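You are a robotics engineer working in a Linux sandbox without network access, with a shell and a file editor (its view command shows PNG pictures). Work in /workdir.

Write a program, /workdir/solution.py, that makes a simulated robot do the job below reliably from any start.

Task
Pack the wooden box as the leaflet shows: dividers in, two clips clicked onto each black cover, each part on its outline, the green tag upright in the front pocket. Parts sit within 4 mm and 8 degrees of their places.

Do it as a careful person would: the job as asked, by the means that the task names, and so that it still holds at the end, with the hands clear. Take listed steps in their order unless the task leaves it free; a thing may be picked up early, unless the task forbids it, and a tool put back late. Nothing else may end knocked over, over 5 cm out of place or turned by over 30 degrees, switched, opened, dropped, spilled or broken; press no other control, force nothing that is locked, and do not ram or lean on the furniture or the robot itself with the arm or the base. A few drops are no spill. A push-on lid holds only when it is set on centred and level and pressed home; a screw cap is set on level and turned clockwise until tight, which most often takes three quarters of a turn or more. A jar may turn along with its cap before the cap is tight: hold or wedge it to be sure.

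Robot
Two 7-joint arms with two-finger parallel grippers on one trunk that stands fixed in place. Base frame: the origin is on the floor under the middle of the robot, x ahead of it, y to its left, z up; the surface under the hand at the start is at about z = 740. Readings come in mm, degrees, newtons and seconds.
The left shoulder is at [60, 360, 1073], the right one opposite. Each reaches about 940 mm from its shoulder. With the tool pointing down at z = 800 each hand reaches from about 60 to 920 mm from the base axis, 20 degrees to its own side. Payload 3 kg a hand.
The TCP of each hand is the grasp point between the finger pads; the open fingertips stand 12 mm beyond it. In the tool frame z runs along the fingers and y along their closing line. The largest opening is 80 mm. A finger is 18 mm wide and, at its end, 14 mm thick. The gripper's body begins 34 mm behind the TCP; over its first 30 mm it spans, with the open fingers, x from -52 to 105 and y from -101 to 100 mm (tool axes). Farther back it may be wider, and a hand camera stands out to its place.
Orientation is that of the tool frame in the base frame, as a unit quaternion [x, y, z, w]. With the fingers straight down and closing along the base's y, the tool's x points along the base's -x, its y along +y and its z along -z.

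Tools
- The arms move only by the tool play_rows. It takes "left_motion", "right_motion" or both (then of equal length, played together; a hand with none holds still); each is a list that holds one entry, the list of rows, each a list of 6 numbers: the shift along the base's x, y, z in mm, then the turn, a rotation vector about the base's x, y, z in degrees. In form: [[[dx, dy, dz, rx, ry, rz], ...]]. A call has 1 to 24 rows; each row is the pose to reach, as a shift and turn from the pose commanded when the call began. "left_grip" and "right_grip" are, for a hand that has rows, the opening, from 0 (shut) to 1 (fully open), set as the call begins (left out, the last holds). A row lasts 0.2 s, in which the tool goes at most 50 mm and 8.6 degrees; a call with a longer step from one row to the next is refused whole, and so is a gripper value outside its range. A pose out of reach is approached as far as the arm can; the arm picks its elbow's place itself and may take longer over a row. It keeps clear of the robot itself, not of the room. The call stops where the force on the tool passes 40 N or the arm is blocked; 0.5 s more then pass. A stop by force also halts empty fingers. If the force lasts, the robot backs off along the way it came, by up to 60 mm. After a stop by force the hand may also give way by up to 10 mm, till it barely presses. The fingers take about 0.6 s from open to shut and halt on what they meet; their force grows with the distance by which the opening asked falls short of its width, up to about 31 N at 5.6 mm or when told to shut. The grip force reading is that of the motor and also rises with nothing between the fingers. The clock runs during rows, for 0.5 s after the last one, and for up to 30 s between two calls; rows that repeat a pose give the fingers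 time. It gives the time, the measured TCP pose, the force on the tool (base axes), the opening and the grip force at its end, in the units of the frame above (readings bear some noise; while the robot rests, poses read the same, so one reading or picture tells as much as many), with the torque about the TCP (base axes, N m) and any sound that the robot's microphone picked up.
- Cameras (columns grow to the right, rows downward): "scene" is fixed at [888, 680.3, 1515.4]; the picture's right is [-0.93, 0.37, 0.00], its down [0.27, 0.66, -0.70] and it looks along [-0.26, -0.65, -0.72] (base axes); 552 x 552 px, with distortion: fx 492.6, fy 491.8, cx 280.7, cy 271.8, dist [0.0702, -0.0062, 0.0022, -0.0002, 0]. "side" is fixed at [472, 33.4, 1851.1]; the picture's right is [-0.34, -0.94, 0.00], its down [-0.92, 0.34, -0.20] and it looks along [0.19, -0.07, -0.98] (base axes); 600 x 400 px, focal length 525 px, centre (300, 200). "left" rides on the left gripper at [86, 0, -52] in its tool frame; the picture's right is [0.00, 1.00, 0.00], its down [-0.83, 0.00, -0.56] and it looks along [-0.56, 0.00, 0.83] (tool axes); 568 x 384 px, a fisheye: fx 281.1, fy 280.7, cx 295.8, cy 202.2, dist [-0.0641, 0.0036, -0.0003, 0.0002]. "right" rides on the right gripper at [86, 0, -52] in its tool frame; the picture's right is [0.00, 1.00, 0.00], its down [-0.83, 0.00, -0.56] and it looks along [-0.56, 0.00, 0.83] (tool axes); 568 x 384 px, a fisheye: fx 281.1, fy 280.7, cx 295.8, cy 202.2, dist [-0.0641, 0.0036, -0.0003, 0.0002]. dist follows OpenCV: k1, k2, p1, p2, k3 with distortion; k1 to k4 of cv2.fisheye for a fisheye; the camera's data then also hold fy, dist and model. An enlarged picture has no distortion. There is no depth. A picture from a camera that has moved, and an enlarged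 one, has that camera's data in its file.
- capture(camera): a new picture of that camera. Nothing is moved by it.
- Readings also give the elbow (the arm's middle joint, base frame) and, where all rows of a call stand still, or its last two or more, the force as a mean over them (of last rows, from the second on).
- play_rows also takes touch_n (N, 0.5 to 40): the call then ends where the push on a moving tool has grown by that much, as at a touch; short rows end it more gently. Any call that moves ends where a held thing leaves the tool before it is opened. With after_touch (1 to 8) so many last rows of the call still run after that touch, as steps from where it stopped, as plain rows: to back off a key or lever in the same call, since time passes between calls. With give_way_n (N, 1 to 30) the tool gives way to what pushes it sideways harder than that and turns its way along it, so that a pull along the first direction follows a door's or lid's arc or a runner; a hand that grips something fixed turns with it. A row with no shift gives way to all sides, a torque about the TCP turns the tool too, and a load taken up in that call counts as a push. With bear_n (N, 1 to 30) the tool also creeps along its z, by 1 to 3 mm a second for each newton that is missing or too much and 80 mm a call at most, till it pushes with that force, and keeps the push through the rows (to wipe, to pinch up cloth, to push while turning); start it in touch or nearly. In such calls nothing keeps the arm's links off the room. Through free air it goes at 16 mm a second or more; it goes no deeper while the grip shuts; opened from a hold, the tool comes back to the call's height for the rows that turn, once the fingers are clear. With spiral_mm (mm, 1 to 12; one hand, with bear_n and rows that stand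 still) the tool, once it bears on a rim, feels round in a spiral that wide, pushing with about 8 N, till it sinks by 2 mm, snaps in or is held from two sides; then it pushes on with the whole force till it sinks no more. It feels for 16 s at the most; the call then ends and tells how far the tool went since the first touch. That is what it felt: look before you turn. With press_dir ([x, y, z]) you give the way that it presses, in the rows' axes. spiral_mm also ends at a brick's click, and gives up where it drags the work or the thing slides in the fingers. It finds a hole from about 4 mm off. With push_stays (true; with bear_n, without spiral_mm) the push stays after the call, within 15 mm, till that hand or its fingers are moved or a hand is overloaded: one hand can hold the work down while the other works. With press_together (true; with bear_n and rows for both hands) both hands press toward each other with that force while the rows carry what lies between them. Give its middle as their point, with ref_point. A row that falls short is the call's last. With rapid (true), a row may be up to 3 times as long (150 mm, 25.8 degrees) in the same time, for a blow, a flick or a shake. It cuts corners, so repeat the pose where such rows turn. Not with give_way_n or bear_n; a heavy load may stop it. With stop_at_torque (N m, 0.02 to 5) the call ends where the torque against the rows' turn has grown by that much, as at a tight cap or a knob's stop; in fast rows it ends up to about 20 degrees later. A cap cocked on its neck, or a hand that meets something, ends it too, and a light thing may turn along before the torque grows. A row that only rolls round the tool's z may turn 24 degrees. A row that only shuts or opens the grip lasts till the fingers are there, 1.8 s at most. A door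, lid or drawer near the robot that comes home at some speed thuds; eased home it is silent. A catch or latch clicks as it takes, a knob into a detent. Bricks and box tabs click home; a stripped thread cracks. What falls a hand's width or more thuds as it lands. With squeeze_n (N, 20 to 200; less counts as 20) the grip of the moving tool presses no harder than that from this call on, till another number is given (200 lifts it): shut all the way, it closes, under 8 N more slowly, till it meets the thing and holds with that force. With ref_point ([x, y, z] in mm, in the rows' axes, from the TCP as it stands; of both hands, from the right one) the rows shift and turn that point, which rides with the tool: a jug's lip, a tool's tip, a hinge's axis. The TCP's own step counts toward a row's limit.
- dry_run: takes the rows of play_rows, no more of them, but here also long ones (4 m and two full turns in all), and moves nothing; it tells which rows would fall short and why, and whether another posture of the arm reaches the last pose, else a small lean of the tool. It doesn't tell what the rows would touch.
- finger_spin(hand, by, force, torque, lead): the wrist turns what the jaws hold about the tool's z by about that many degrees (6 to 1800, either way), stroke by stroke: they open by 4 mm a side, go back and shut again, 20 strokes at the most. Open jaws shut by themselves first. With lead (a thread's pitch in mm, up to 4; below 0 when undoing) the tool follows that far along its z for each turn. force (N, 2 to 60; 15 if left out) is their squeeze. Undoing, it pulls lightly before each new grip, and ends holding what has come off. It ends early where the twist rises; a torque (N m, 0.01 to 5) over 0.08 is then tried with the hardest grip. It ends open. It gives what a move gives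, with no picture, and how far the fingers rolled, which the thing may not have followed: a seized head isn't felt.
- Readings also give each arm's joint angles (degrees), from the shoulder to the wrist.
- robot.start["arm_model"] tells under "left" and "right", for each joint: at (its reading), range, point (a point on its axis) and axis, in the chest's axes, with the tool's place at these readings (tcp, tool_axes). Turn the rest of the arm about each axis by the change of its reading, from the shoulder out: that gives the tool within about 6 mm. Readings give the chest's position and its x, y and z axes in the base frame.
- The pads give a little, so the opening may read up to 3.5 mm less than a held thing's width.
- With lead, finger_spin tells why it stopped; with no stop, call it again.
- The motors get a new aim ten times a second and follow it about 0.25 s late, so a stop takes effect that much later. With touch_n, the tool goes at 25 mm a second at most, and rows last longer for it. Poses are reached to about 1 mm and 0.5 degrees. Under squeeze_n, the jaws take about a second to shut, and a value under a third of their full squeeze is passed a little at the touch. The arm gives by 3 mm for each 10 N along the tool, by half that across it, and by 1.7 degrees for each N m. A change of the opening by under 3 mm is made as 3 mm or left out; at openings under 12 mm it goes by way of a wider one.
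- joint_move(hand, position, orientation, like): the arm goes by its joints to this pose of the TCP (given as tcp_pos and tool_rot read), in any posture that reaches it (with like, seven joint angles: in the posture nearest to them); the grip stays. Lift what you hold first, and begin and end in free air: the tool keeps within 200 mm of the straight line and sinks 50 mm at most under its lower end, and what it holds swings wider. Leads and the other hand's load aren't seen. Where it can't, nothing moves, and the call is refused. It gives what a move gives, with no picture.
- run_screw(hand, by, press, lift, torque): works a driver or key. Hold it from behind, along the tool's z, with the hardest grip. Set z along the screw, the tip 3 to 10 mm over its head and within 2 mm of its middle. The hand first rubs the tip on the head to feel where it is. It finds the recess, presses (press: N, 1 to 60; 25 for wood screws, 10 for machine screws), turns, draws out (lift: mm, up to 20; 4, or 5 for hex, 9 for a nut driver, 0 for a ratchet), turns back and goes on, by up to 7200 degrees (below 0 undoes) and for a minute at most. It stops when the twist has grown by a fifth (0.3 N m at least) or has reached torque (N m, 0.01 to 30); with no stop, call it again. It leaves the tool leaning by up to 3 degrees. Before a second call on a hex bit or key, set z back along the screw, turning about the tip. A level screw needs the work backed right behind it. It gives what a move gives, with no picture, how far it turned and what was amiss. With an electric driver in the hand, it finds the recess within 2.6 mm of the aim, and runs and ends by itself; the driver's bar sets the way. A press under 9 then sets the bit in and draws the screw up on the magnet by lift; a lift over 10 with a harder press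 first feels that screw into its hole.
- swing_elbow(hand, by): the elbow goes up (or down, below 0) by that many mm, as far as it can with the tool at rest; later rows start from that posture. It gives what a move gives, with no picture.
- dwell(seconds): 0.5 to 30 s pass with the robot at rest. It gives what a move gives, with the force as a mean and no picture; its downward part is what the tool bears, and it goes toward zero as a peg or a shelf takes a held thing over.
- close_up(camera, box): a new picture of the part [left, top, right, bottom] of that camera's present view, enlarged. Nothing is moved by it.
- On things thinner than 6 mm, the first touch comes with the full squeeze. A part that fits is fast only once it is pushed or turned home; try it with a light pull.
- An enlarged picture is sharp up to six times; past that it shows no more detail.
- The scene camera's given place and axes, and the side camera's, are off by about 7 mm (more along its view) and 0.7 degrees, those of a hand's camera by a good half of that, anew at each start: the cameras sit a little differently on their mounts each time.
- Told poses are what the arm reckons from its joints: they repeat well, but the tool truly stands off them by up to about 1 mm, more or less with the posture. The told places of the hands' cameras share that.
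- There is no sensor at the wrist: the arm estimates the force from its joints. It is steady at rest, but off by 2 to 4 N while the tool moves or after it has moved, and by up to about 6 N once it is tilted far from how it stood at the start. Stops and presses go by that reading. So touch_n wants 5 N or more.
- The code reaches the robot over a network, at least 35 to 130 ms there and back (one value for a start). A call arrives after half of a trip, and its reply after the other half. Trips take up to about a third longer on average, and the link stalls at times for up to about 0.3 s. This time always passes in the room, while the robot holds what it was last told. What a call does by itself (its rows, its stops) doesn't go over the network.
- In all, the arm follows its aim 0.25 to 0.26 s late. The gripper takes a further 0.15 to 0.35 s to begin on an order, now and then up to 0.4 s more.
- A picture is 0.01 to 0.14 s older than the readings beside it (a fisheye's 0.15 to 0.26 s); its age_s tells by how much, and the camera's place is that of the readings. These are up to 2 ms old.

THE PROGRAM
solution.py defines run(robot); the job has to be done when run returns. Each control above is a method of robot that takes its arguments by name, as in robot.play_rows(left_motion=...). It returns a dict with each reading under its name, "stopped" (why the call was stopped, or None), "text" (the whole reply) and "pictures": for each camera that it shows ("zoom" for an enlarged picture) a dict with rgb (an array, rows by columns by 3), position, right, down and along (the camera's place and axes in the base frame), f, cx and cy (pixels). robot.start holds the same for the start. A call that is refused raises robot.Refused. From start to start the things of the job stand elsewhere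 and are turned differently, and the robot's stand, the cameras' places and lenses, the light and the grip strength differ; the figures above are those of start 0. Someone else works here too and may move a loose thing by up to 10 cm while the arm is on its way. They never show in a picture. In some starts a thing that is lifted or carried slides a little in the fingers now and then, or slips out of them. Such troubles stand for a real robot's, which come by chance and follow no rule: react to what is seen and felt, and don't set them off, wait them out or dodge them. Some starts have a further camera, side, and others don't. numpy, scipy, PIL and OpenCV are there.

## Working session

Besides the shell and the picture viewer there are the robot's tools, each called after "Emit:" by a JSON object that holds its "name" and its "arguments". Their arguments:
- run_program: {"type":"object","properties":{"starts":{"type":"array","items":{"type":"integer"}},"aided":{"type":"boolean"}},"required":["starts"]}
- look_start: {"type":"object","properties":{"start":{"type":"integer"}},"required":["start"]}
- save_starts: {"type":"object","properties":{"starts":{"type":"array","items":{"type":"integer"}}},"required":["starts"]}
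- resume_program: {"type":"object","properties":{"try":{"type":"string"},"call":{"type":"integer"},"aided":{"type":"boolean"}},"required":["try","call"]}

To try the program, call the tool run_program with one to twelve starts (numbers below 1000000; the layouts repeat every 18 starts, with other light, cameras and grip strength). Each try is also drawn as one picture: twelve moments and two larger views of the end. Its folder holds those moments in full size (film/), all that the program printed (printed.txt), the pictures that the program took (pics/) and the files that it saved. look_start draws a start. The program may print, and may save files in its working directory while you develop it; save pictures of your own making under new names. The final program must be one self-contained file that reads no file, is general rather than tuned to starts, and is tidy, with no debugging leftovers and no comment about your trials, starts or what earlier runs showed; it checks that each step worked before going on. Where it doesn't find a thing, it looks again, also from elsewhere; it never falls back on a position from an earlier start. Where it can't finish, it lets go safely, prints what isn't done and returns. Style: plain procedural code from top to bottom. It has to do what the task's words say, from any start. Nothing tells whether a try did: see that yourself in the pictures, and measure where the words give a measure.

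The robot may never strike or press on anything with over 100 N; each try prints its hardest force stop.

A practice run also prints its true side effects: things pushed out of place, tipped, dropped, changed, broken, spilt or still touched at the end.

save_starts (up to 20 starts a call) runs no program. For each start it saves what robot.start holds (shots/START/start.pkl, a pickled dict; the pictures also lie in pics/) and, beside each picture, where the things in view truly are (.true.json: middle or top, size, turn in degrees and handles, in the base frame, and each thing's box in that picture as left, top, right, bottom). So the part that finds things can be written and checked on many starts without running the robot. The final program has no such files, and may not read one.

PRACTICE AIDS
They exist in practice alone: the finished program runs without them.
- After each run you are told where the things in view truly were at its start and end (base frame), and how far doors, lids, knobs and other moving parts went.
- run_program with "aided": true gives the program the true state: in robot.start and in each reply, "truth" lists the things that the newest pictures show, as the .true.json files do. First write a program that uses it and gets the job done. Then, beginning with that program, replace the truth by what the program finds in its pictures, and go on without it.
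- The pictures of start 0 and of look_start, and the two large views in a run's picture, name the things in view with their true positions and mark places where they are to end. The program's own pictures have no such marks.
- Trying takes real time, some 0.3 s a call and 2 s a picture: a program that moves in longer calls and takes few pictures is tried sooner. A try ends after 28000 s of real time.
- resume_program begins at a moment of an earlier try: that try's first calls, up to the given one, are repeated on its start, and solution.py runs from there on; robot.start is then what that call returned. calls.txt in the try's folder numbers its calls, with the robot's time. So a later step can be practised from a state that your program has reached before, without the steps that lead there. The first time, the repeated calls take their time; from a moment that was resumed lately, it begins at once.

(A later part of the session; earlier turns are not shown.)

```bash
cd /workdir && wc -l src/*.py && cat src/00_head.py src/05_pose.py src/10_arm.py
```

```text
   80 src/00_head.py
   92 src/05_pose.py
  117 src/10_arm.py
  109 src/20_see.py
  196 src/30_fit.py
  213 src/40_find.py
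   82 src/45_fallen.py
  191 src/50_plan.py
  496 src/60_do.py
   27 src/70_run.py
 1603 total
"""Packs the trim set into the wooden box in the order of the leaflet. Lengths in mm, angles in degrees."""
import functools

import cv2
import numpy as np
from scipy import ndimage
from scipy.optimize import least_squares
from scipy.spatial.transform import Rotation

SIDE = {"left": 1, "right": -1}
OTHER = {"left": "right", "right": "left"}
ARM_LENGTH = 719.0
DOWN = np.diag([-1.0, 1.0, -1.0])
TABLE = 740.0
TOTE = 76.0
LEAFLET_SLOPE = 1.25
MAP_LOW, MAP_HIGH, MAP_PITCH = (200.0, -850.0), (1150.0, 850.0), 3.0

# The box in its own frame: the origin is the middle of its floor and the pocket is toward -y.
FLOOR = 10.0
RIM = 48.0
BOX_INNER = (141.0, 108.0)
BOX_SEAM = (146.0, 113.0)
BOX_OUTER = (152.0, 119.0)
COLUMN = {"cover": -96.0, "cup": 0.0, "bezel": 96.0}
ROWS = (-55.0, 55.0)
CROSS_SLOTS = (-48.0, 48.0)
POCKET = (85.0, -122.5, 10.0)

# The things in their own frames: the origin is the middle of the foot.
SIZE = {kind: np.array(size, float) for kind, size in dict(
    long=(290, 4, 46), short=(224, 4, 46), tag=(60, 4, 64),
    cover=(42, 96, 15), bezel=(44, 96, 17), cup=(44, 96, 30), clip=(20, 20, 24)).items()}
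COUNT = dict(long=1, short=2, tag=1, cover=2, bezel=2, cup=2, clip=4)
DIVIDERS = ("long", "short")
PLATES = DIVIDERS + ("tag",)
NOTCHES = dict(long=[(-48, 24, 43), (48, 24, 43)], short=[(0, 3, 22)], tag=[])

# The convex pieces of the other things, each spanned by level rings: half width, half length, corner radius, height.
PIECES = dict(
    cover=[[(20.6, 47.3, 8.5, 0), (21, 47.9, 8.1, 14)]],
    bezel=[[(21.6, 47.2, 2, 0), (21.6, 47.2, 2, 17)]],
    cup=[[(14, 39.5, 7, 0), (17, 43.5, 10, 3.5), (22.1, 47.7, 14, 25.5), (22.1, 47.7, 14, 30)]],
    clip=[[(r, r, r, z) for r, z in piece] for piece in (((7.6, 0), (8, 6)), ((9.8, 5), (9.8, 6.4)), ((5, 5), (5.9, 11), (5.9, 19.5), (2.8, 24)))])

# The ways in which things come to rest, as turns from upright about their own x and y.
UPRIGHT, FLAT, UPTURNED, CUP_SIDE, CLIP_SIDE = (0, 0), (90, 0), (0, 180), (0, 84), (0, 105)
RESTS = dict(long=[FLAT], short=[FLAT], tag=[FLAT], cover=[], bezel=[], cup=[CUP_SIDE, UPTURNED], clip=[CLIP_SIDE, UPTURNED])

# The ranges of brightness, warmth and rosiness, against the table, that each material shows.
BROWN = ((-2.0, 1.0), (0.25, 0.9), (0.068, 0.2))
MATERIAL = dict(long=BROWN, short=BROWN, tag=((-2.0, 1.0), (-0.4, 0.5), (-1.5, -0.1)), cover=((-9.0, -0.5), (-0.15, 0.18), (-0.1, 0.3)),
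                cup=((-1.6, 1.0), (-0.16, -0.015), (0.015, 0.08)), bezel=((-1.2, 2.0), (-0.13, 0.08), (0.014, 0.08)),
                clip=((-1.4, 2.0), (-0.03, 0.19), (0.013, 0.08)))

RACK_FOOT = 6.0
RACK_BARS, RACK_BAR_TOP = (-73.5, 73.5), 14.5
SOCKETS = (-24.0, 24.0)
SOCKET_FLOOR, SOCKET_TOP = 8.9, 13.0

# The leaflet's steps: what goes where in the box, and its turn there.
STEPS = ([("long", (0, 0, 0), 0)] + [("short", (x, 0, 0), 90) for x in CROSS_SLOTS]
         + [("cover", (COLUMN["cover"], y, 0), 0) for y in ROWS]
         + [("clip", (COLUMN["cover"], y + socket, SOCKET_FLOOR), 0) for y in ROWS for socket in SOCKETS]
         + [(kind, (COLUMN[kind], y, 0), 0) for kind in ("cup", "bezel") for y in ROWS] + [("tag", POCKET, 0)])

RETRIES = ((0, 0), (0, 0), (1.3, 0), (-1.3, 0), (0, 1.3), (0, -1.3))
MARK = 50.0
ANY, DARK, LIGHT, LINE = 0, 1, -1, 2

S = {}


class Stuck(Exception):
    """The job can't go on."""


class Lost(Exception):
    """The carried thing has left the fingers."""


# ------------------------------------------------------------------ poses

def framed(p, axes):
    pose = np.eye(4)
    pose[:3, :3], pose[:3, 3] = axes, p
    return pose


def pose_at(p, yaw=0.0):
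    return framed(p, Rotation.from_euler("z", yaw, degrees=True).as_matrix())


def tool_at(p, yaw, pitch=0.0, roll=0.0):
    """The tool pointing down, its camera behind it as seen along `yaw`, leaning ahead by `pitch`."""
    return pose_at(p, yaw) @ nudge([0, 0, 0, roll, -pitch, 0]) @ framed([0, 0, 0], DOWN)


def nudge(change):
    """The pose for a shift and a rotation vector."""
    return framed(change[:3], Rotation.from_rotvec(change[3:], degrees=True).as_matrix())


def change_of(start, end):
    """The shift and rotation vector, in the base's axes, from one pose to another."""
    return np.r_[end[:3, 3] - start[:3, 3], Rotation.from_matrix(end[:3, :3] @ start[:3, :3].T).as_rotvec(degrees=True)]


def shifted(pose, by):
    return framed(pose[:3, 3] + by, pose[:3, :3])


def raised(pose, by):
    return shifted(pose, [0, 0, by])


def placed(pose, points):
    return np.asarray(points, float) @ pose[:3, :3].T + pose[:3, 3]


def within(pose, points):
    return (np.asarray(points, float) - pose[:3, 3]) @ pose[:3, :3]


def yaw_of(pose):
    return np.degrees(np.arctan2(pose[1, 0], pose[0, 0]))


def tilt_of(pose):
    return np.degrees(np.arccos(np.clip(pose[2, 2], -1, 1)))


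def wrap(angle, period=360.0):
    return (angle + period / 2) % period - period / 2


def seat_of(step):
    """Where a step's thing belongs, in the box's frame."""
    return pose_at(*STEPS[step][1:])


def packed(*kinds):
    return [thing for thing in S["things"] if thing["step"] is not None and thing["kind"] in kinds]


def steps_left():
    return [step for step in range(len(STEPS)) if all(thing["step"] != step for thing in S["things"])]


def lying(rest):
    return nudge([0, 0, 0, *rest, 0])


def middle_of(kind, pose):
    return placed(pose, [0, 0, SIZE[kind][2] / 2])


def level_frame(kind, pose):
    """A level frame at a thing's middle, turned as its length lies."""
    axis = 0 if kind in PLATES else 2 if kind == "clip" and 30 < tilt_of(pose) < 150 else 1
    return pose_at(middle_of(kind, pose), np.degrees(np.arctan2(pose[1, axis], pose[0, axis])) - 90 * (axis == 1))


def lattice(low, high, gap=4.0):
    axes = [np.linspace(a, b, int(np.ceil(abs(b - a) / gap)) + 1) for a, b in zip(low, high)]
    return np.stack(np.meshgrid(*axes), -1).reshape(-1, 3)


def corners_of(kind):
    x, y, z = SIZE[kind] / [2, 2, 1]
    return np.array([(a, b, c) for a in (-x, x) for b in (-y, y) for c in (0, z)])


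# ------------------------------------------------------------------ moving the arms

def tool_pose(hand):
    return framed(S["read"][hand + "_tcp_pos"], Rotation.from_quat(S["read"][hand + "_tool_rot"]).as_matrix())


def width(hand):
    return S["read"][hand + "_width"]


def push(hand):
    return S["read"][hand + "_contact_force"][2]


def holding(hand, way):
    return way["span"] - 4 < width(hand) < way["span"] + 3.5


def load_of(hand):
    """What this hand carries, if anything: the thing, the way it is gripped and its pose in the tool's frame."""
    return S["load"] if S["load"] and S["load"]["hand"] == hand else None


def bearing(hand, p):
    """The direction of p as seen from the hand's shoulder."""
    d = np.asarray(p)[:2] - S["shoulder"][hand][:2]
    return np.degrees(np.arctan2(d[1], d[0]))


def easy_yaw(hand, p):
    """The yaw that puts the last joint in the middle of its range."""
    return bearing(hand, p) - SIDE[hand] * 50


def angles(hand, pose):
    """Yaw, pitch and roll of a tool pose; the yaw is the whole turn that the wrist would take."""
    z, w = Rotation.from_matrix(pose[:3, :3] @ DOWN).as_quat()[2:]
    yaw, middle = np.degrees(2 * np.arctan2(z, w)), easy_yaw(hand, pose[:3, 3])
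    roll, pitch = change_of(framed([0, 0, 0], DOWN), pose_at([0, 0, 0], -yaw) @ pose)[3:5]
    return np.array([middle + wrap(yaw - middle), -pitch, roll])


def reach_left(hand, pose):
    """How far the arm could still stretch at this tool pose."""
    d = S["shoulder"][hand] - placed(pose, [0, 0, -207])
    height = d @ pose[:3, 2]
    return ARM_LENGTH - np.hypot(np.linalg.norm(d - height * pose[:3, 2]) - 88, height)


def in_reach(hand, pose):
    """The pose, drawn back toward the shoulder if the arm is too short for it."""
    back = -pose_at([0, 0, 0], bearing(hand, pose[:3, 3]))[:3, 0]
    for _ in range(200):
        if reach_left(hand, pose) < 3:
            pose = shifted(pose, 2 * back)
    return pose


def between(hand, start, end, step):
    """Tool poses along the straight way from one pose to another, easing in and out."""
    a, b = np.r_[start[:3, 3], angles(hand, start)], np.r_[end[:3, 3], angles(hand, end)]
    count = int(max(1, np.ceil(np.linalg.norm((b - a)[:3]) / step), np.ceil(np.linalg.norm((b - a)[3:]) / 7)))
    shares = np.arange(1, count + 1) / count
    if count >= 4:
        shares = np.r_[(0.4 + np.arange(count) * (count - 0.8) / (count - 1)) / count, 1.0]
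    return [tool_at(q[:3], *q[3:]) for q in a + np.outer(shares, b - a)]


def play(hand, poses, **options):
    """Play tool poses as rows; False if the arm was stopped or fell short."""
    for first in range(0, len(poses), 24):
        part = poses[first:first + 24]
        rows = np.round([change_of(S["aim"][hand], pose) for pose in part], 3).tolist()
        S["read"] = S["robot"].play_rows(**{hand + "_motion": [rows]}, **options)
        S["heard"] += S["read"].get("heard", "")
        stopped = S["read"]["stopped"] or "out of reach" in S["read"]["text"]
        S["aim"][hand] = tool_pose(hand) if stopped else part[-1]
        if stopped:
            note("stop", hand, S["read"]["stopped"], tool_pose(hand)[:3, 3], "for", part[-1][:3, 3], S["read"][hand + "_joint angles"])
        if load_of(hand) and not holding(hand, S["load"]["way"]):
            raise Lost
        if stopped:
            return False
    return True


def move(hand, pose, step=35.0, rest=0, **options):
    """Go straight to a pose, `step` mm a row at the most, then hold still for `rest` rows."""
    return play(hand, between(hand, S["aim"][hand], pose, step) + [pose] * rest, **options)


def set_grip(hand, opening):
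    play(hand, [S["aim"][hand]] * 2, **{hand + "_grip": opening / 80})


def trimmed(hand, pose):
    """The pose to command so that the tool, which lags its aim a little, comes to `pose`."""
    lag = change_of(tool_pose(hand), S["aim"][hand])
    return framed(pose[:3, 3] + lag[:3], nudge(lag)[:3, :3] @ pose[:3, :3])


def settle(hand, pose):
    """Bring the measured tool pose onto a nearby pose."""
    for _ in range(3):
        miss = change_of(tool_pose(hand), pose)
        if np.abs(miss[:3]).max() > 0.2 or np.abs(miss[3:]).max() > 0.2:
            move(hand, trimmed(hand, pose), step=8, rest=1)


def lower(hand, pose, step=2.0):
    """Go down to a pose slowly and stop at a touch; gives how far above it the tool ended."""
    goal = trimmed(hand, pose)
    if not move(hand, goal, step=step, touch_n=8):
        move(hand, goal, step=1.0, touch_n=8)
    return tool_pose(hand)[2, 3] - pose[2, 3]
```

```bash
cd /workdir && cat src/20_see.py src/30_fit.py
```

```text
# ------------------------------------------------------------------ pictures

def told_camera(picture):
    u, _, v = np.linalg.svd(np.array([picture["right"], picture["down"], picture["along"]]).T)
    return framed(picture["position"], u @ v)


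def view_of(hand, picture):
    """A picture with the pose of the tool that took it and the blocks (fingers, body) in its way."""
    axes = told_camera(picture)[:3, :3] @ S["told mount"][hand][:3, :3].T
    half = width(hand) / 2
    blocks = [((-28, -105, -80), (28, 105, -33))]
    for side in (-1, 1):
        for depth, near, far, low, high in ((10, 0, 16, -8, 13), (11, 3, 28, -24, -6), (13, 9, 45, -36, -18)):
            ys = sorted([side * (half + near), side * (half + far)])
            blocks.append(((-depth, ys[0], low), (depth, ys[1], high)))
    return dict(picture, hand=hand, tool=framed(tool_pose(hand)[:3, 3], axes), blocks=blocks, colour=picture["rgb"].astype(np.float32))


def look(hand, at=None, span=None):
    """Take a picture; with `at` and `span`, enlarged to that many mm round that point."""
    if at is None:
        return view_of(hand, S["robot"].capture(camera=hand)["pictures"][hand])
    whole = view_of(hand, S["lens"][hand])
    whole["tool"] = tool_pose(hand)
    rows, columns = whole["rgb"].shape[:2]
    half = np.clip(whole["f"] * span / 2 / np.linalg.norm(eye(whole) - at), 40, rows / 2 - 2)
    middle = np.clip(project(whole, at), half + 1, np.array([columns, rows]) - half - 1)
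    box = [int(v) for v in (*(middle - half), *(middle + half))]
    return view_of(hand, S["robot"].close_up(camera=hand, box=box)["pictures"]["zoom"])


def camera(view):
    return view["tool"] @ S["mount"][view["hand"]]


def eye(view):
    return camera(view)[:3, 3]


def project(view, points):
    q = within(camera(view), points)
    if view.get("model") == "fisheye":
        radius = np.hypot(q[..., 0], q[..., 1]) + 1e-9
        angle = np.arctan2(radius, q[..., 2])
        scale = angle * np.polyval([*view["dist"][::-1], 1], angle ** 2) / radius
    else:
        scale = 1 / np.maximum(q[..., 2], 1e-3)
    return q[..., :2] * scale[..., None] * [view["f"], view.get("fy", view["f"])] + [view["cx"], view["cy"]]


def blocked(start, points, low, high):
    """Whether the sight lines from `start` to the points pass through the block low..high."""
    along = points - start
    along = np.where(np.abs(along) < 1e-9, 1e-9, along)
    a, b = (np.asarray(low) - start) / along, (np.asarray(high) - start) / along
    enter, leave = np.minimum(a, b).max(-1), np.maximum(a, b).min(-1)
    return (enter < leave) & (enter < 1) & (leave > 0)


def cell_of(points):
    """A number for the compartment, wall or outside that points of the box's frame lie over."""
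    x, y = points[..., 0], points[..., 1]
    inner = (np.abs(x) < BOX_INNER[0] - 1) & (np.abs(y) < BOX_INNER[1] - 1)
    outer = (np.abs(x) < BOX_OUTER[0] + 1) & (np.abs(y) < BOX_OUTER[1] + 1)
    cell = 0
    for divider in packed(*DIVIDERS):
        cell = 3 * cell + np.digitize(within(seat_of(divider["step"]), points)[..., 1], [-3, 3])
    return np.where(inner, cell, np.where(outer, -1, -2))


def sees(view, points):
    """Which points are in the picture and not behind the hand or the walls of the box."""
    rows, columns = view["rgb"].shape[:2]
    u = project(view, points)
    seen = (u > 4).all(-1) & (u < [columns - 5, rows - 5]).all(-1)
    q = within(camera(view), points)
    seen &= q[..., 2] > 0.5 * np.linalg.norm(q, axis=-1)
    start, ends = within(view["tool"], eye(view)), within(view["tool"], points[seen])
    clear = ~np.any([blocked(start, ends, low, high) for low, high in view["blocks"]], axis=0)
    if S["box"] is not None:
        start, ends = within(S["box"], eye(view)), within(S["box"], points[seen])
        share = np.clip((RIM - 3 - ends[:, 2]) / (start[2] - ends[:, 2]), 0, 1)
        clear &= cell_of(ends) == cell_of(ends + (start - ends) * share[:, None])
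    seen[seen] = clear
    return seen


def sample(image, pixels):
    flat = pixels.reshape(len(pixels), -1, 2).astype(np.float32)
    values = cv2.remap(image, flat, None, cv2.INTER_LINEAR, borderMode=cv2.BORDER_REPLICATE)
    return values.reshape(pixels.shape[:-1] + image.shape[2:])


def grid(low, high, pitch):
    """Ground points from low to high; rows run along y and columns along x."""
    return np.stack(np.meshgrid(np.arange(low[0], high[0], pitch), np.arange(low[1], high[1], pitch)), -1)


def from_above(view, ground, z):
    """The picture laid on the level z, and how sharp it is there (0 where it shows nothing)."""
    points = np.dstack([ground, np.full(ground.shape[:2], z)])
    rays = eye(view) - points
    sharp = rays[..., 2] / np.linalg.norm(rays, axis=-1) ** 2 * 250
    coarse = sees(view, points[::3, ::3]).astype(np.uint8)
    seen = cv2.erode(coarse, np.ones((3, 3))).repeat(3, 0).repeat(3, 1)[:len(points), :points.shape[1]]
    return sample(view["colour"], project(view, points)), (seen * sharp ** 2).astype(np.float32)


# ------------------------------------------------------------------ edge models of the things
# An edge sample is a row of: point, direction (outside on its right) and how it looks.

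def strokes(corners, looks, gap=4.0):
    corners = np.asarray(corners, float)
    steps = np.diff(corners, axis=0)
    lengths = np.linalg.norm(steps, axis=1) + 1e-9
    marks = np.r_[0, np.cumsum(lengths)]
    count = max(1, round(marks[-1] / gap))
    at = (np.arange(count) + 0.5) * marks[-1] / count
    k = np.searchsorted(marks, at) - 1
    along = steps[k] / lengths[k, None]
    return np.c_[corners[k] + along * (at - marks[k])[:, None], along, np.full(count, looks)]


def ring(half_x, half_y, radius, z, looks, middle=(0, 0), gap=4.0):
    """Samples along a level rectangle with round corners."""
    corners = [(middle[0] + sx * (half_x - radius) + radius * np.cos(a),
                middle[1] + sy * (half_y - radius) + radius * np.sin(a), z)
               for k, (sx, sy) in enumerate(((1, 1), (-1, 1), (-1, -1), (1, -1)))
               for a in np.linspace(k, k + 1, 10) * np.pi / 2]
    return strokes(corners + corners[:1], looks, gap)


def facing(edges, seen_from):
    """For each sample of a ring, the tangent of the angle by which its wall faces the eye."""
    to_eye = seen_from - edges[:, :3]
    return (to_eye[:, 0] * edges[:, 4] - to_eye[:, 1] * edges[:, 3]) / np.abs(to_eye[:, 2])


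def plate_edges(kind, seen_from, carried):
    """Both edges of a standing plate's top and its outline; the lower part only while it is carried."""
    x, y, z = SIZE[kind] / [2, 2, 1]
    rows = [ring(x, y, 0, z, ANY, gap=x / 18)]
    for end in (-1, 1):
        for face in (-1, 1):
            if (seen_from[0] * end > x) != (seen_from[1] * face > y):
                rows.append(strokes([(end * x, face * y, 2 if carried else z - 30), (end * x, face * y, z - 2)], ANY, 1.2))
        rows.append(strokes([(end * x, -1.0, z), (end * x, 1.0, z)], ANY, 0.5))
    if carried:
        foot = ring(x, y, 0, 0, ANY, gap=x / 18)
        rows.append(foot[facing(foot, seen_from) > 0.1])
    return np.vstack(rows)


def clip_edges(seen_from):
    flange, foot = ring(9.8, 9.8, 9.8, 6.0, LIGHT, gap=1.6), ring(8, 8, 8, 0.4, ANY, gap=1.6)
    flange[facing(flange, seen_from) > 0.7, 6] = ANY
    ray = seen_from - flange[:, :3]
    passing = [np.linalg.norm((flange[:, :3] + ray * ((z - 6) / ray[:, 2:]))[:, :2], axis=1) for z in (9, 13, 17, 21)]
    rows = [flange[np.min(passing, axis=0) > 7], foot[facing(foot, seen_from) > 0.75], ring(3, 3, 3, 24, LIGHT, gap=1.6)]
    if np.hypot(*seen_from[:2]) > 0.5 * seen_from[2]:
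        across = np.array([-seen_from[1], seen_from[0], 0]) / np.hypot(*seen_from[:2]) * 5.9
        rows += [strokes([side * across + [0, 0, 14], side * across + [0, 0, 20]], ANY, 1.2) for side in (-1, 1)]
    return np.vstack(rows)


def socket_edges(y, gap):
    return np.vstack([ring(r, r, r, SOCKET_TOP, looks, (0, y), gap) for r, looks in ((9.4, DARK), (11.7, LIGHT))])


def cover_edges(seen_from, clips):
    top, foot = ring(21, 47.9, 8.1, 13.7, DARK, gap=2.5), ring(20.6, 47.3, 8.5, 1.8, DARK, gap=2.5)
    rows = [top[facing(top, seen_from) <= 0], foot[facing(foot, seen_from) > 0], ring(18.7, 45.6, 7, 14.2, DARK, gap=4)]
    for y in SOCKETS:
        socket = np.array([0, y, SOCKET_FLOOR])
        filled = any(np.linalg.norm(clip - socket) < 15 for clip in clips)
        rows.append(clip_edges(seen_from - socket) + [*socket, 0, 0, 0, 0] if filled else socket_edges(y, 2.5))
    return np.vstack(rows)


@functools.cache
def pieces_of(kind):
    """Points on the skin of each convex piece of a thing."""
    if kind in PLATES:
        return [lattice(corners_of(kind)[0], corners_of(kind)[-1], 8)]
    return [np.vstack([ring(*level, ANY, gap=2)[:, :3] for level in piece]) for piece in PIECES[kind]]


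def outline_edges(kind, seen_from):
    """The outline of a thing from any side, with the notches of a divider."""
    axes = Rotation.align_vectors([seen_from], [[0, 0, 1]])[0].as_matrix()

    def flat(points):
        rays = (points - seen_from) @ axes
        return (-np.linalg.norm(seen_from) * rays[:, :2] / rays[:, 2:]).astype(np.float32)

    hulls = [piece[cv2.convexHull(flat(piece), returnPoints=False)[:, 0]] for piece in pieces_of(kind)]
    rows = []
    for hull in hulls:
        edges = strokes(np.vstack([hull, hull[:1]]), ANY, SIZE[kind].max() ** 0.5 / 3.5)
        others = [flat(other) for other in hulls if other is not hull]
        rows.append(edges[[all(cv2.pointPolygonTest(other, spot, True) < -0.3 for other in others) for spot in flat(edges[:, :3]).tolist()]])
    if abs(seen_from[1]) > np.hypot(seen_from[0], seen_from[2]):
        for x, low, high in NOTCHES.get(kind, []):
            side = 2.5 * np.sign(seen_from[1])
            rows += [strokes([(x + side, 0, low), (x + side, 0, high)], ANY, 2), strokes([(x - side, 0, high), (x - side, 0, low)], ANY, 2)]
    return np.vstack(rows)


def edges_of(kind, pose, seen_from):
    """The edges, in its own frame, that a thing at this pose shows to an eye at `seen_from`."""
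    seen_from = within(pose, seen_from)
    if kind == "box":
        rows = [ring(*BOX_SEAM, 0, RIM, LINE, gap=8), ring(*BOX_INNER, 0, RIM, ANY, gap=12), ring(*BOX_OUTER, 0, RIM, ANY, gap=12)]
        return np.vstack(rows + [ring(22.3, 47.3, 4, 0, LINE, STEPS[step][1], 6) for step in steps_left() if STEPS[step][0] in COLUMN])
    if kind == "cover":
        return cover_edges(seen_from, [within(pose, clip["pose"][:3, 3]) for clip in packed("clip")])
    if kind == "socket":
        return socket_edges(0, 1.2)
    if kind == "cup":
        return np.vstack([ring(22.1, 48, 13, 30, ANY, gap=3), ring(18.2, 44.1, 9.5, 30, DARK, gap=3)])
    if kind == "bezel":
        return np.vstack([ring(21.6, 47.2, 0, 17, ANY, gap=3)] + [ring(14.3, 17.7, 0, 17, ANY, (0, y), 3) for y in (-21, 21)])
    return clip_edges(seen_from) if kind == "clip" else plate_edges(kind, seen_from, S["load"] is not None)


# ------------------------------------------------------------------ fitting the models to pictures

def edge_strengths(view, pixels, across, looks, unit, steps):
    """Edge strength at half units along the normal through each pixel, `steps` to either side."""
    along = across[:, ::-1] * [1, -1]
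    offsets = np.arange(-steps - 8, steps + 9) / 2
    spots = (pixels[:, None, None] + unit[:, None, None, None] * (
        across[:, None, None] * offsets[:, None, None] + along[:, None, None] * np.arange(-2, 3)[:, None]))
    colour = sample(view["colour"], spots).mean(2)
    level = ndimage.uniform_filter1d(colour.mean(2), 33, axis=1, mode="wrap") + 15
    slope = ndimage.gaussian_filter1d(colour, 1.8, axis=1, order=1) * 4.5
    dip = ndimage.gaussian_filter1d(colour.mean(2), 2.4, axis=1, order=2) * 17
    looks = looks[:, None]
    strength = np.select([looks == ANY, looks == LINE], [np.sqrt((slope ** 2).mean(2)), dip], slope.mean(2) * looks)
    return np.maximum(strength / level, 0)[:, 8:-8]


def align(kind, pose, views, spread, frame=None, mount_spread=np.zeros(6), search=True):
    """Move a pose by about `spread` (mm and degrees in `frame`) till the model lies on the pictures.

    With `mount_spread` the camera's seat on the hand is fitted too. Gives the pose, the share of the
    visible edges that were found and the share of the model that was visible."""
    frame = pose if frame is None else frame
    hand, spread = views[0]["hand"], np.r_[spread, mount_spread]
    mount, scales, back = S["mount"][hand], np.diag(spread)[spread > 0], np.linalg.inv(frame) @ pose

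    def moved(x):
        S["mount"][hand] = mount @ nudge((x @ scales)[6:])
        return frame @ nudge((x @ scales)[:6]) @ back

    x, dice = np.zeros(len(scales)), np.random.default_rng(0).normal(size=(2000, len(scales)))
    for wide in (True, False, False, False)[0 if search else 1:]:
        slopes, strengths, total = [], [], 0
        for view in views:
            now = moved(x)
            edges = outline_edges(kind, within(now, eye(view))) if "marked" in view else edges_of(kind, now, eye(view))
            total += len(edges)
            edges = edges[sees(view, placed(now, edges[:, :3]))]
            if len(edges) == 0:
                continue
            points = placed(now, edges[:, :3])
            pixels = project(view, points)
            along = project(view, placed(now, edges[:, :3] + 0.05 * edges[:, 3:6])) - pixels
            across = along[:, ::-1] * [-1, 1] / (np.linalg.norm(along, axis=1)[:, None] + 1e-9)
            unit = np.maximum(1, view["f"] / np.linalg.norm(points - eye(view), axis=1) / 2.5)
            steps = 90 if wide else 8
            strengths.append(edge_strengths(view, pixels, across, edges[:, 6], unit, steps))
            shifts = [project(view, placed(moved(x + 0.01 * e), edges[:, :3])) - pixels for e in np.eye(len(x))]
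            slopes.append(np.einsum("kni,ni->nk", shifts, across) * 200 / unit[:, None])
        if sum(map(len, slopes)) < 8:
            return moved(0 * x), 0.0, 0.0
        slopes, strengths = np.vstack(slopes), np.vstack(strengths)
        scores, each = strengths / (strengths + 0.12), np.arange(len(slopes))
        if wide:
            typical, parents = np.median(np.linalg.norm(slopes, axis=1)), x[None]
            for share in (1, 0.3, 0.15, 0.07, 0.03):
                soft = ndimage.gaussian_filter1d(scores, max(0.5, share * typical / 10), axis=1)
                trials = np.vstack([parents, parents[np.arange(len(dice)) % len(parents)] + share * dice])
                index = np.clip(np.rint(trials @ slopes.T).astype(int) + steps, 0, 2 * steps)
                ranks = np.argsort(0.002 * (trials ** 2).sum(1) - soft[each, index].mean(1))
                parents = trials[ranks[:int(2 + 60 * share)]]
            x = parents[0]
            continue
        middle = strengths[:, 1:-1]
        peaks = (middle >= strengths[:, :-2]) & (middle > strengths[:, 2:])
        k = np.argmax(peaks * scores[:, 1:-1] * np.exp(-(np.arange(1 - steps, steps) / 5) ** 2), axis=1) + 1
        a, b, c = strengths[each, k - 1], strengths[each, k], strengths[each, k + 1]
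        found = peaks[each, k - 1] & (b > 0.03)
        offsets = k - steps + found * (a - c) / np.minimum(2 * (a - 2 * b + c), -1e-9)
        change = 0 * x
        for _ in range(6):
            miss = offsets - slopes @ change
            weights = found * scores[each, k] / (1 + (miss / 1.2) ** 2) * 0.3
            change = np.linalg.solve(slopes.T * weights @ slopes + np.eye(len(x)), slopes.T * weights @ offsets - x)
        x = x + change
    clear = np.clip((b - strengths.mean(1)) / 0.05, 0, 1) * (b > 0.7 * strengths.max(1))
    return moved(x), np.mean(found * (np.abs(miss) < 2) * clear), len(slopes) / total
```

```bash
cd /workdir && cat src/40_find.py src/45_fallen.py
```

```text
# ------------------------------------------------------------------ finding things

def tints(view, colour):
    """Brightness, warmth (red over blue) and greenness of colours, as logarithms against the table."""
    c = np.log(colour + 6) - S["grey"][view["hand"]]
    return c.mean(-1), c[..., 0] - c[..., 2], c[..., 1] - c[..., 0]


def table_grey(views):
    """The colour that one camera gives the bare table."""
    ground, colours = grid((300, -600), (880, 600), 10), []
    for view in views:
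        colour, sharp = from_above(view, ground, TABLE)
        colours.append(np.log(colour[sharp > 0.05] + 6))
    colours = np.vstack(colours)
    return np.median(colours[np.abs(colours[:, 0] - colours[:, 2]) < 0.35], axis=0)


def voted(views, ground, z, test):
    """For each spot on the level z, the share of the views that show a colour which passes the test."""
    passed, total = 0, 1e-4
    for view in views:
        colour, sharp = from_above(view, ground, z)
        passed = passed + sharp * test(*tints(view, cv2.blur(colour, (2, 2))))
        total = total + sharp
    return passed / total


def edge_field(views, ground, z):
    """Edge directions on the level z as doubled angles, averaged over the views."""
    field, total = np.zeros(ground.shape, np.float32), 1e-4
    for view in views:
        colour, sharp = from_above(view, ground, z)
        colour = cv2.GaussianBlur(colour, (0, 0), 0.7)
        gx, gy = cv2.Sobel(colour, -1, 1, 0) / 4, cv2.Sobel(colour, -1, 0, 1) / 4
        xx, yy, xy = (gx * gx).mean(2), (gy * gy).mean(2), (gx * gy).mean(2)
        weight = sharp ** 1.5 / (xx + yy + (0.07 * (cv2.blur(colour.mean(2), (5, 5)) + 15)) ** 2)
        field += np.dstack([xx - yy, 2 * xy]) * weight[..., None]
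        total = total + sharp ** 1.5
    return field / np.atleast_3d(total)


def matches(maps, ground, points, weights, yaws, count, apart):
    """The best (score, x, y, yaw) for points with weights(yaw) laid on the maps."""
    pitch = ground[0, 1, 0] - ground[0, 0, 0]
    half = int(np.linalg.norm(points, axis=1).max() / pitch) + 2
    best, best_yaw = np.full(ground.shape[:2], -9.0, np.float32), np.zeros(ground.shape[:2])
    for yaw in yaws:
        cells = np.rint(points @ pose_at([0, 0, 0], yaw)[:2, :2].T / pitch).astype(int) + half
        kernel = np.zeros((2 * half + 1, 2 * half + 1, maps.shape[2]), np.float32)
        np.add.at(kernel, (cells[:, 1], cells[:, 0]), weights(yaw))
        score = sum(cv2.filter2D(maps[..., k], -1, kernel[..., k], borderType=cv2.BORDER_CONSTANT) for k in range(maps.shape[2]))
        best_yaw[score > best] = yaw
        best = np.maximum(best, score)
    found = []
    for _ in range(count):
        k = np.unravel_index(np.argmax(best), best.shape)
        found.append((best[k], *ground[k], best_yaw[k]))
        best[np.linalg.norm(ground - ground[k], axis=2) < apart] = -9
    return found


def rough_box(views, low, high):
    """Where a wood-coloured rim of the box's size stands."""
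    ground = grid(low, high, 4.0)
    wood = voted(views, ground, TABLE + FLOOR + RIM, lambda light, warm, green: (warm > 0.28) & (light > -1.1))
    bands = [ring(BOX_OUTER[0] + out, BOX_OUTER[1] + out, 0, 0, ANY)[:, :2] for out in (-12, -5, 5, 12)]
    weights = np.concatenate([np.full(len(band), sign / len(band)) for band, sign in zip(bands, (0.5, 0.5, -0.5, -0.5))])
    _, x, y, yaw = matches(np.atleast_3d(wood).astype(np.float32), ground, np.vstack(bands), lambda yaw: weights[:, None],
                           np.arange(0, 180, 2.0), 1, 1)[0]
    return pose_at([x, y, TABLE + FLOOR], yaw)


def calibrate(views):
    """Fit one hand camera's seat, and the box, to views of the empty box from different sides."""
    hand, start = views[0]["hand"], S["box"]
    seen = []
    for view in views:
        pose, _, _ = align("box", start, [view], [9, 9, 7, 0, 0, 2])
        pose, quality, _ = align("box", pose, [view], [2, 2, 2, 0.5, 0.5, 0.5])
        if quality > 0.7:
            seen.append((view, np.linalg.inv(camera(view)) @ pose))
    if len(seen) < 3:
        return False
    told, corners = S["mount"][hand], [(x, y, 0) for x in (-100, 100) for y in (-80, 80)]

    def misfit(x):
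        box = start @ pose_at([x[0], x[1], 0], x[2])
        misses = [placed(view["tool"] @ told @ nudge(x[3:]) @ pose, corners) - placed(box, corners) for view, pose in seen]
        return np.r_[np.ravel(misses), x[3:6] / 10, x[6:] / 0.7]

    x = least_squares(misfit, np.zeros(9)).x
    S["mount"][hand], S["box"] = told @ nudge(x[3:]), start @ pose_at([x[0], x[1], 0], x[2])
    S["box"], quality, _ = align("box", S["box"], [view for view, _ in seen], [2, 2, 0, 0, 0, 0.3],
                                 mount_spread=[2, 2, 2, 0.3, 0.3, 0.3], search=False)
    return quality > 0.7


def label_match(box, views):
    """How well the words on the box's floor read as they should with the box this way round."""
    total = 0.0
    for kind, x in COLUMN.items():
        word = cv2.putText(np.zeros((80, 300), np.uint8), kind.upper(), (5, 65), cv2.FONT_HERSHEY_SIMPLEX, 2, 255, 7)
        left, top, wide, high = cv2.boundingRect(word)
        half = 6.5 if kind == "cup" else 4.2
        for y in ROWS:
            ground = grid((x - 19, y - half), (x + 19, y + half), 0.5)[::-1]
            points = placed(box, np.dstack([ground, np.zeros(ground.shape[:2])]))
            ink = cv2.resize(word[top:top + high, left:left + wide], ground.shape[1::-1], interpolation=cv2.INTER_AREA)
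            for view in views:
                if sees(view, points).all():
                    total -= np.corrcoef(ink.ravel(), sample(view["colour"], project(view, points)).mean(2).ravel())[0, 1]
    return total


def colours_at(views, pose, spots):
    """Brightness, warmth and greenness of those spots of a thing that the views show."""
    points = placed(pose, spots)
    rows = [np.array(tints(view, sample(view["colour"], project(view, points)[None])[0]))[:, sees(view, points)] for view in views]
    return np.hstack(rows)


def coloured(kind, light, warm, green):
    """Whether a colour can belong to a thing of this kind."""
    if kind in PLATES:
        return (green > 0.2) & (warm > -0.4) if kind == "tag" else (warm > 0.2) & (green < -0.1)
    return (np.abs(warm + 0.02) < 0.17) & (np.abs(green) < 0.12)


def right_colour(kind, pose, views):
    """Whether a thing at this pose has the colour of its kind and stands out as it should."""
    x, y, z = SIZE[kind] / [2, 2, 1]
    if kind == "clip":
        spots = ring(1.5, 1.5, 1.5, z, ANY, gap=1.5)
    elif kind in PLATES:
        spots = strokes([(2 - x, 0, z - 1), (x - 2, 0, z - 1)], ANY)
    else:
        spots = ring(x - (5 if kind == "cover" else 2.5), y - 4, 9, z, ANY)
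    own = colours_at(views, pose, spots[:, :3])
    around = colours_at(views, pose, ring(x + 9, y + 9, 9, z / 2, ANY)[:, :3])
    if own.shape[1] == 0 or around.shape[1] == 0:
        return False
    on_table = dict(cover=(-9, -0.95), cup=(-0.6, 0.35), bezel=(-0.6, 9), clip=(0.1, 9))
    in_box = dict(cover=(-9, -0.2), cup=(-0.3, 9), bezel=(0, 9), clip=(0.1, 9))
    low, high = (on_table if pose[2, 3] < TABLE + 5 else in_box).get(kind, (-9, 9))
    return coloured(kind, *np.median(own, axis=1)) and low < np.median(own[0]) - np.percentile(around[0], 60) < high


def best_views(views, p, count):
    """The views that show the point p from nearest above."""
    near = [view for view in views if sees(view, np.array([p]))[0]]
    return sorted(near, key=lambda view: np.linalg.norm((eye(view) - p) * [1.5, 1.5, 1]))[:count]


def covers(pose, half, points):
    """Which ground points lie in the rectangle of half sizes `half` round a pose."""
    return (np.abs((points[..., :2] - pose[:2, 3]) @ pose_at([0, 0, 0], yaw_of(pose))[:2, :2]) < half[:2]).all(-1)


def find(kind, views, low, high, foot, others):
    """Upright things of a kind that stand at the height `foot` clear of `others`: poses, the best first."""
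    edges = edges_of(kind, np.eye(4), [0, 0, 1e4])
    level = np.median(edges[:, 2])
    edges = edges[np.abs(edges[:, 2] - level) < 0.8]
    ground = grid(low, high, 1.5 if kind == "clip" else 2.0)
    taken = height_at(S["room"], ground) > 0
    for pose, half in others:
        taken |= covers(pose, half, ground)
    colour = voted(views, ground, foot + level - (8 if kind in PLATES else 0), lambda *tint: coloured(kind, *tint))
    maps = np.dstack([edge_field(views, ground, foot + level), cv2.dilate(colour, np.ones((3, 3)))]).astype(np.float32) * ~taken[..., None]
    doubled = 2 * np.arctan2(edges[:, 4], edges[:, 3])
    beyond = np.array([(side * (SIZE[kind][0] / 2 + d), 0) for side in (-1, 1) for d in (10, 16, 22, 28) if kind in PLATES]).reshape(-1, 2)

    def weights(yaw):
        angles = doubled + np.radians(2 * yaw)
        return np.vstack([np.c_[-np.cos(angles), -np.sin(angles), np.ones(len(edges))] / len(edges), np.tile([0, 0, -0.05], (len(beyond), 1))])

    yaws = [0] if kind == "clip" else np.arange(0, 180, 1.5 if SIZE[kind][0] > 200 else 5.0)
    found = []
    for score, x, y, yaw in matches(maps, ground, np.vstack([edges[:, :2], beyond]), weights, yaws, 8, 18):
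        near = best_views(views, [x, y, foot + level], 2)
        if score > 1.3 and near:
            spread = [8 if kind in PLATES else 2.5, 2.5, 0, 0, 0, 0 if kind == "clip" else 150 / SIZE[kind].max()]
            fits = [align(kind, pose_at([x, y, foot], yaw), [view], spread) for view in near]
            pose, quality, _ = max(fits, key=lambda fit: fit[1] * fit[2])
            if score + quality > 2 and right_colour(kind, pose, near):
                found.append((2 * score + quality, pose))
    return [pose for _, pose in sorted(found, key=lambda candidate: -candidate[0])]


# ------------------------------------------------------------------ what stands in the way

def height_at(heights, points):
    cells = np.rint((points[..., :2] - MAP_LOW) / MAP_PITCH).astype(int)
    return heights[np.clip(cells[..., 1], 0, heights.shape[0] - 1), np.clip(cells[..., 0], 0, heights.shape[1] - 1)]


def map_room(views):
    """Heights over the table of the blue totes and of the leaflet, which leans away from the robot."""
    ground = grid(MAP_LOW, MAP_HIGH, MAP_PITCH)
    low, high = (ndimage.binary_opening(voted(views, ground, z, lambda light, warm, green: warm < -0.3) > 0.75, iterations=2)
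                 for z in (TABLE, TABLE + TOTE))
    heights = TOTE * (ndimage.binary_dilation(low, iterations=5) & ndimage.binary_dilation(high))
    paper = voted(views, ground, TABLE, lambda light, warm, green: (green < -0.025) & (light > 0) & (warm < 0.22)) > 0.4
    labels, count = ndimage.label(ndimage.binary_opening(ndimage.binary_closing(paper, iterations=3), iterations=2))
    if count:
        sheet = labels == 1 + np.argmax(np.bincount(labels.ravel())[1:])
        hull = cv2.fillConvexPoly(np.zeros(sheet.shape, np.uint8), cv2.convexHull(cv2.findNonZero(sheet.astype(np.uint8))), 1)
        depth = np.cumsum(np.maximum.accumulate(ndimage.binary_dilation(hull, iterations=2), axis=1), axis=1)
        heights = np.maximum(heights, depth * MAP_PITCH * LEAFLET_SLOPE)
    return heights


# ------------------------------------------------------------------ finding things that have fallen

def marked(kind, view):
    """A view with a fourth colour, which marks the material of this kind of thing. It is fitted by outlines."""
    light, warm, green = tints(view, cv2.GaussianBlur(view["colour"], (0, 0), 0.8 if "model" in view else 1.6))
    mark = MARK
    for value, (low, high), soft in zip((light, warm, -green - warm / 3), MATERIAL[kind], (0.3, 0.05, 0.02)):
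        mark = mark * np.clip(0.5 + np.minimum(value - low, high - value) / soft, 0, 1)
    return dict(view, marked=True, colour=np.dstack([view["colour"], mark]).astype(np.float32))


def beside_outline(kind, pose, seen_from, gap):
    """Points `gap` mm inside and outside a thing's outline as seen from a place."""
    edges = outline_edges(kind, within(pose, seen_from))
    points = placed(pose, edges[:, :3])
    out = np.cross(edges[:, 3:6] @ pose[:3, :3].T, seen_from - points)
    out *= gap / (np.linalg.norm(out, axis=1)[:, None] + 1e-9)
    return points - out, points + out


def agreement(kind, pose, views):
    """How well the outline of a thing at this pose parts its material from the rest, up to 1."""
    steps, total = [], 0
    for view in views:
        inner, outer = beside_outline(kind, pose, eye(view), 1.5)
        marks = sample(view["colour"], project(view, np.array([inner, outer])))[..., 3] / MARK
        steps += list((marks[0] - marks[1] / 2)[sees(view, outer)])
        total += len(outer)
    return sum(steps) / max(len(steps), 0.6 * total)


def rough_poses(kind, rest, views, ground, taken):
    """Scores and poses, at any height, for a thing that rests in this way, the best first."""
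    start = raised(lying(rest), -placed(lying(rest), np.vstack(pieces_of(kind)))[:, 2].min())
    start = shifted(start, middle_of(kind, start) * [-1, -1, 0])
    inner, outer = (beside_outline(kind, start, np.array([0, 0, 1e4]), gap)[side] for side, gap in enumerate((2, 4)))
    weights = np.r_[np.ones(len(inner)), -np.ones(len(outer)) / 2][:, None] / len(inner)
    step = 180 if kind == "clip" and rest != CLIP_SIDE else 500 / SIZE[kind].max()
    yaws, found = np.arange(0, 180 if rest in (UPRIGHT, UPTURNED) else 360, step), []
    for foot in TABLE + np.arange(0, 70, 8):
        laid = [from_above(view, ground, foot + np.median(inner[:, 2])) for view in views]
        marks = sum(colour[..., 3] * sharp for colour, sharp in laid) / (sum(sharp for _, sharp in laid) + 1e-4) / MARK * ~taken
        for some in np.array_split(yaws, min(len(yaws), 6)):
            for score, x, y, yaw in matches(marks[..., None], ground, np.vstack([inner, outer])[:, :2], lambda yaw: weights, some, 3, 15):
                found.append((score, pose_at([x, y, foot], yaw) @ start))
    return sorted(found, key=lambda option: -option[0])


def fit_freely(kind, pose, views):
    """Fit a thing that may lean in any way to marked views: how well it fits, up to 1, and its pose."""
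    lean = min(14, 1600 / SIZE[kind].max())
    for share in (1, 0.6, 0.25):
        spread = share * np.array([4, 4, 6, *((14, lean) if kind in PLATES else (lean, 14)), lean / 2])
        pose, quality, shown = align(kind, pose, views, spread, level_frame(kind, pose))
    return (quality * min(1, shown / 0.6) + agreement(kind, pose, views)) / 2, pose


def find_anyhow(thing, views, low, high):
    """Where the views show a thing between two corners, however it lies: scores and poses, the best first."""
    kind, blocks = thing["kind"], obstacles(but=thing)
    views = [marked(kind, view) for view in views]
    ground = grid(low - SIZE[kind].max() / 2, high + SIZE[kind].max() / 2, 1.5 if kind == "clip" else 2.0)
    taken = height_at(S["room"], ground) > 0
    for other in S["things"]:
        if other is not thing and MATERIAL[other["kind"]] == MATERIAL[kind]:
            frame, half, _ = block_of(other["kind"], other["pose"])
            taken |= covers(frame, half + 2, ground)
    found = []
    for rest in [UPRIGHT] + RESTS[kind]:
        tried = []
        for score, pose in rough_poses(kind, rest, views, ground, taken):
            corners = placed(pose, corners_of(kind))
            if len(tried) == 10 or score < 0.2:
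                break
            near = best_views(views, middle_of(kind, pose), 3)
            if near and depth_in(kind, pose, blocks) < 14 and all(np.abs(corners - other).max() > 10 for other in tried):
                tried.append(corners)
                found.append(fit_freely(kind, pose, near))
                note("anyhow", rest, score, middle_of(kind, pose), found[-1][0], middle_of(kind, found[-1][1]), tilt_of(found[-1][1]), depth_in(kind, found[-1][1], blocks))
    return sorted((option for option in found if -14 < depth_in(kind, option[1], blocks) < 8), key=lambda option: -option[0])
```

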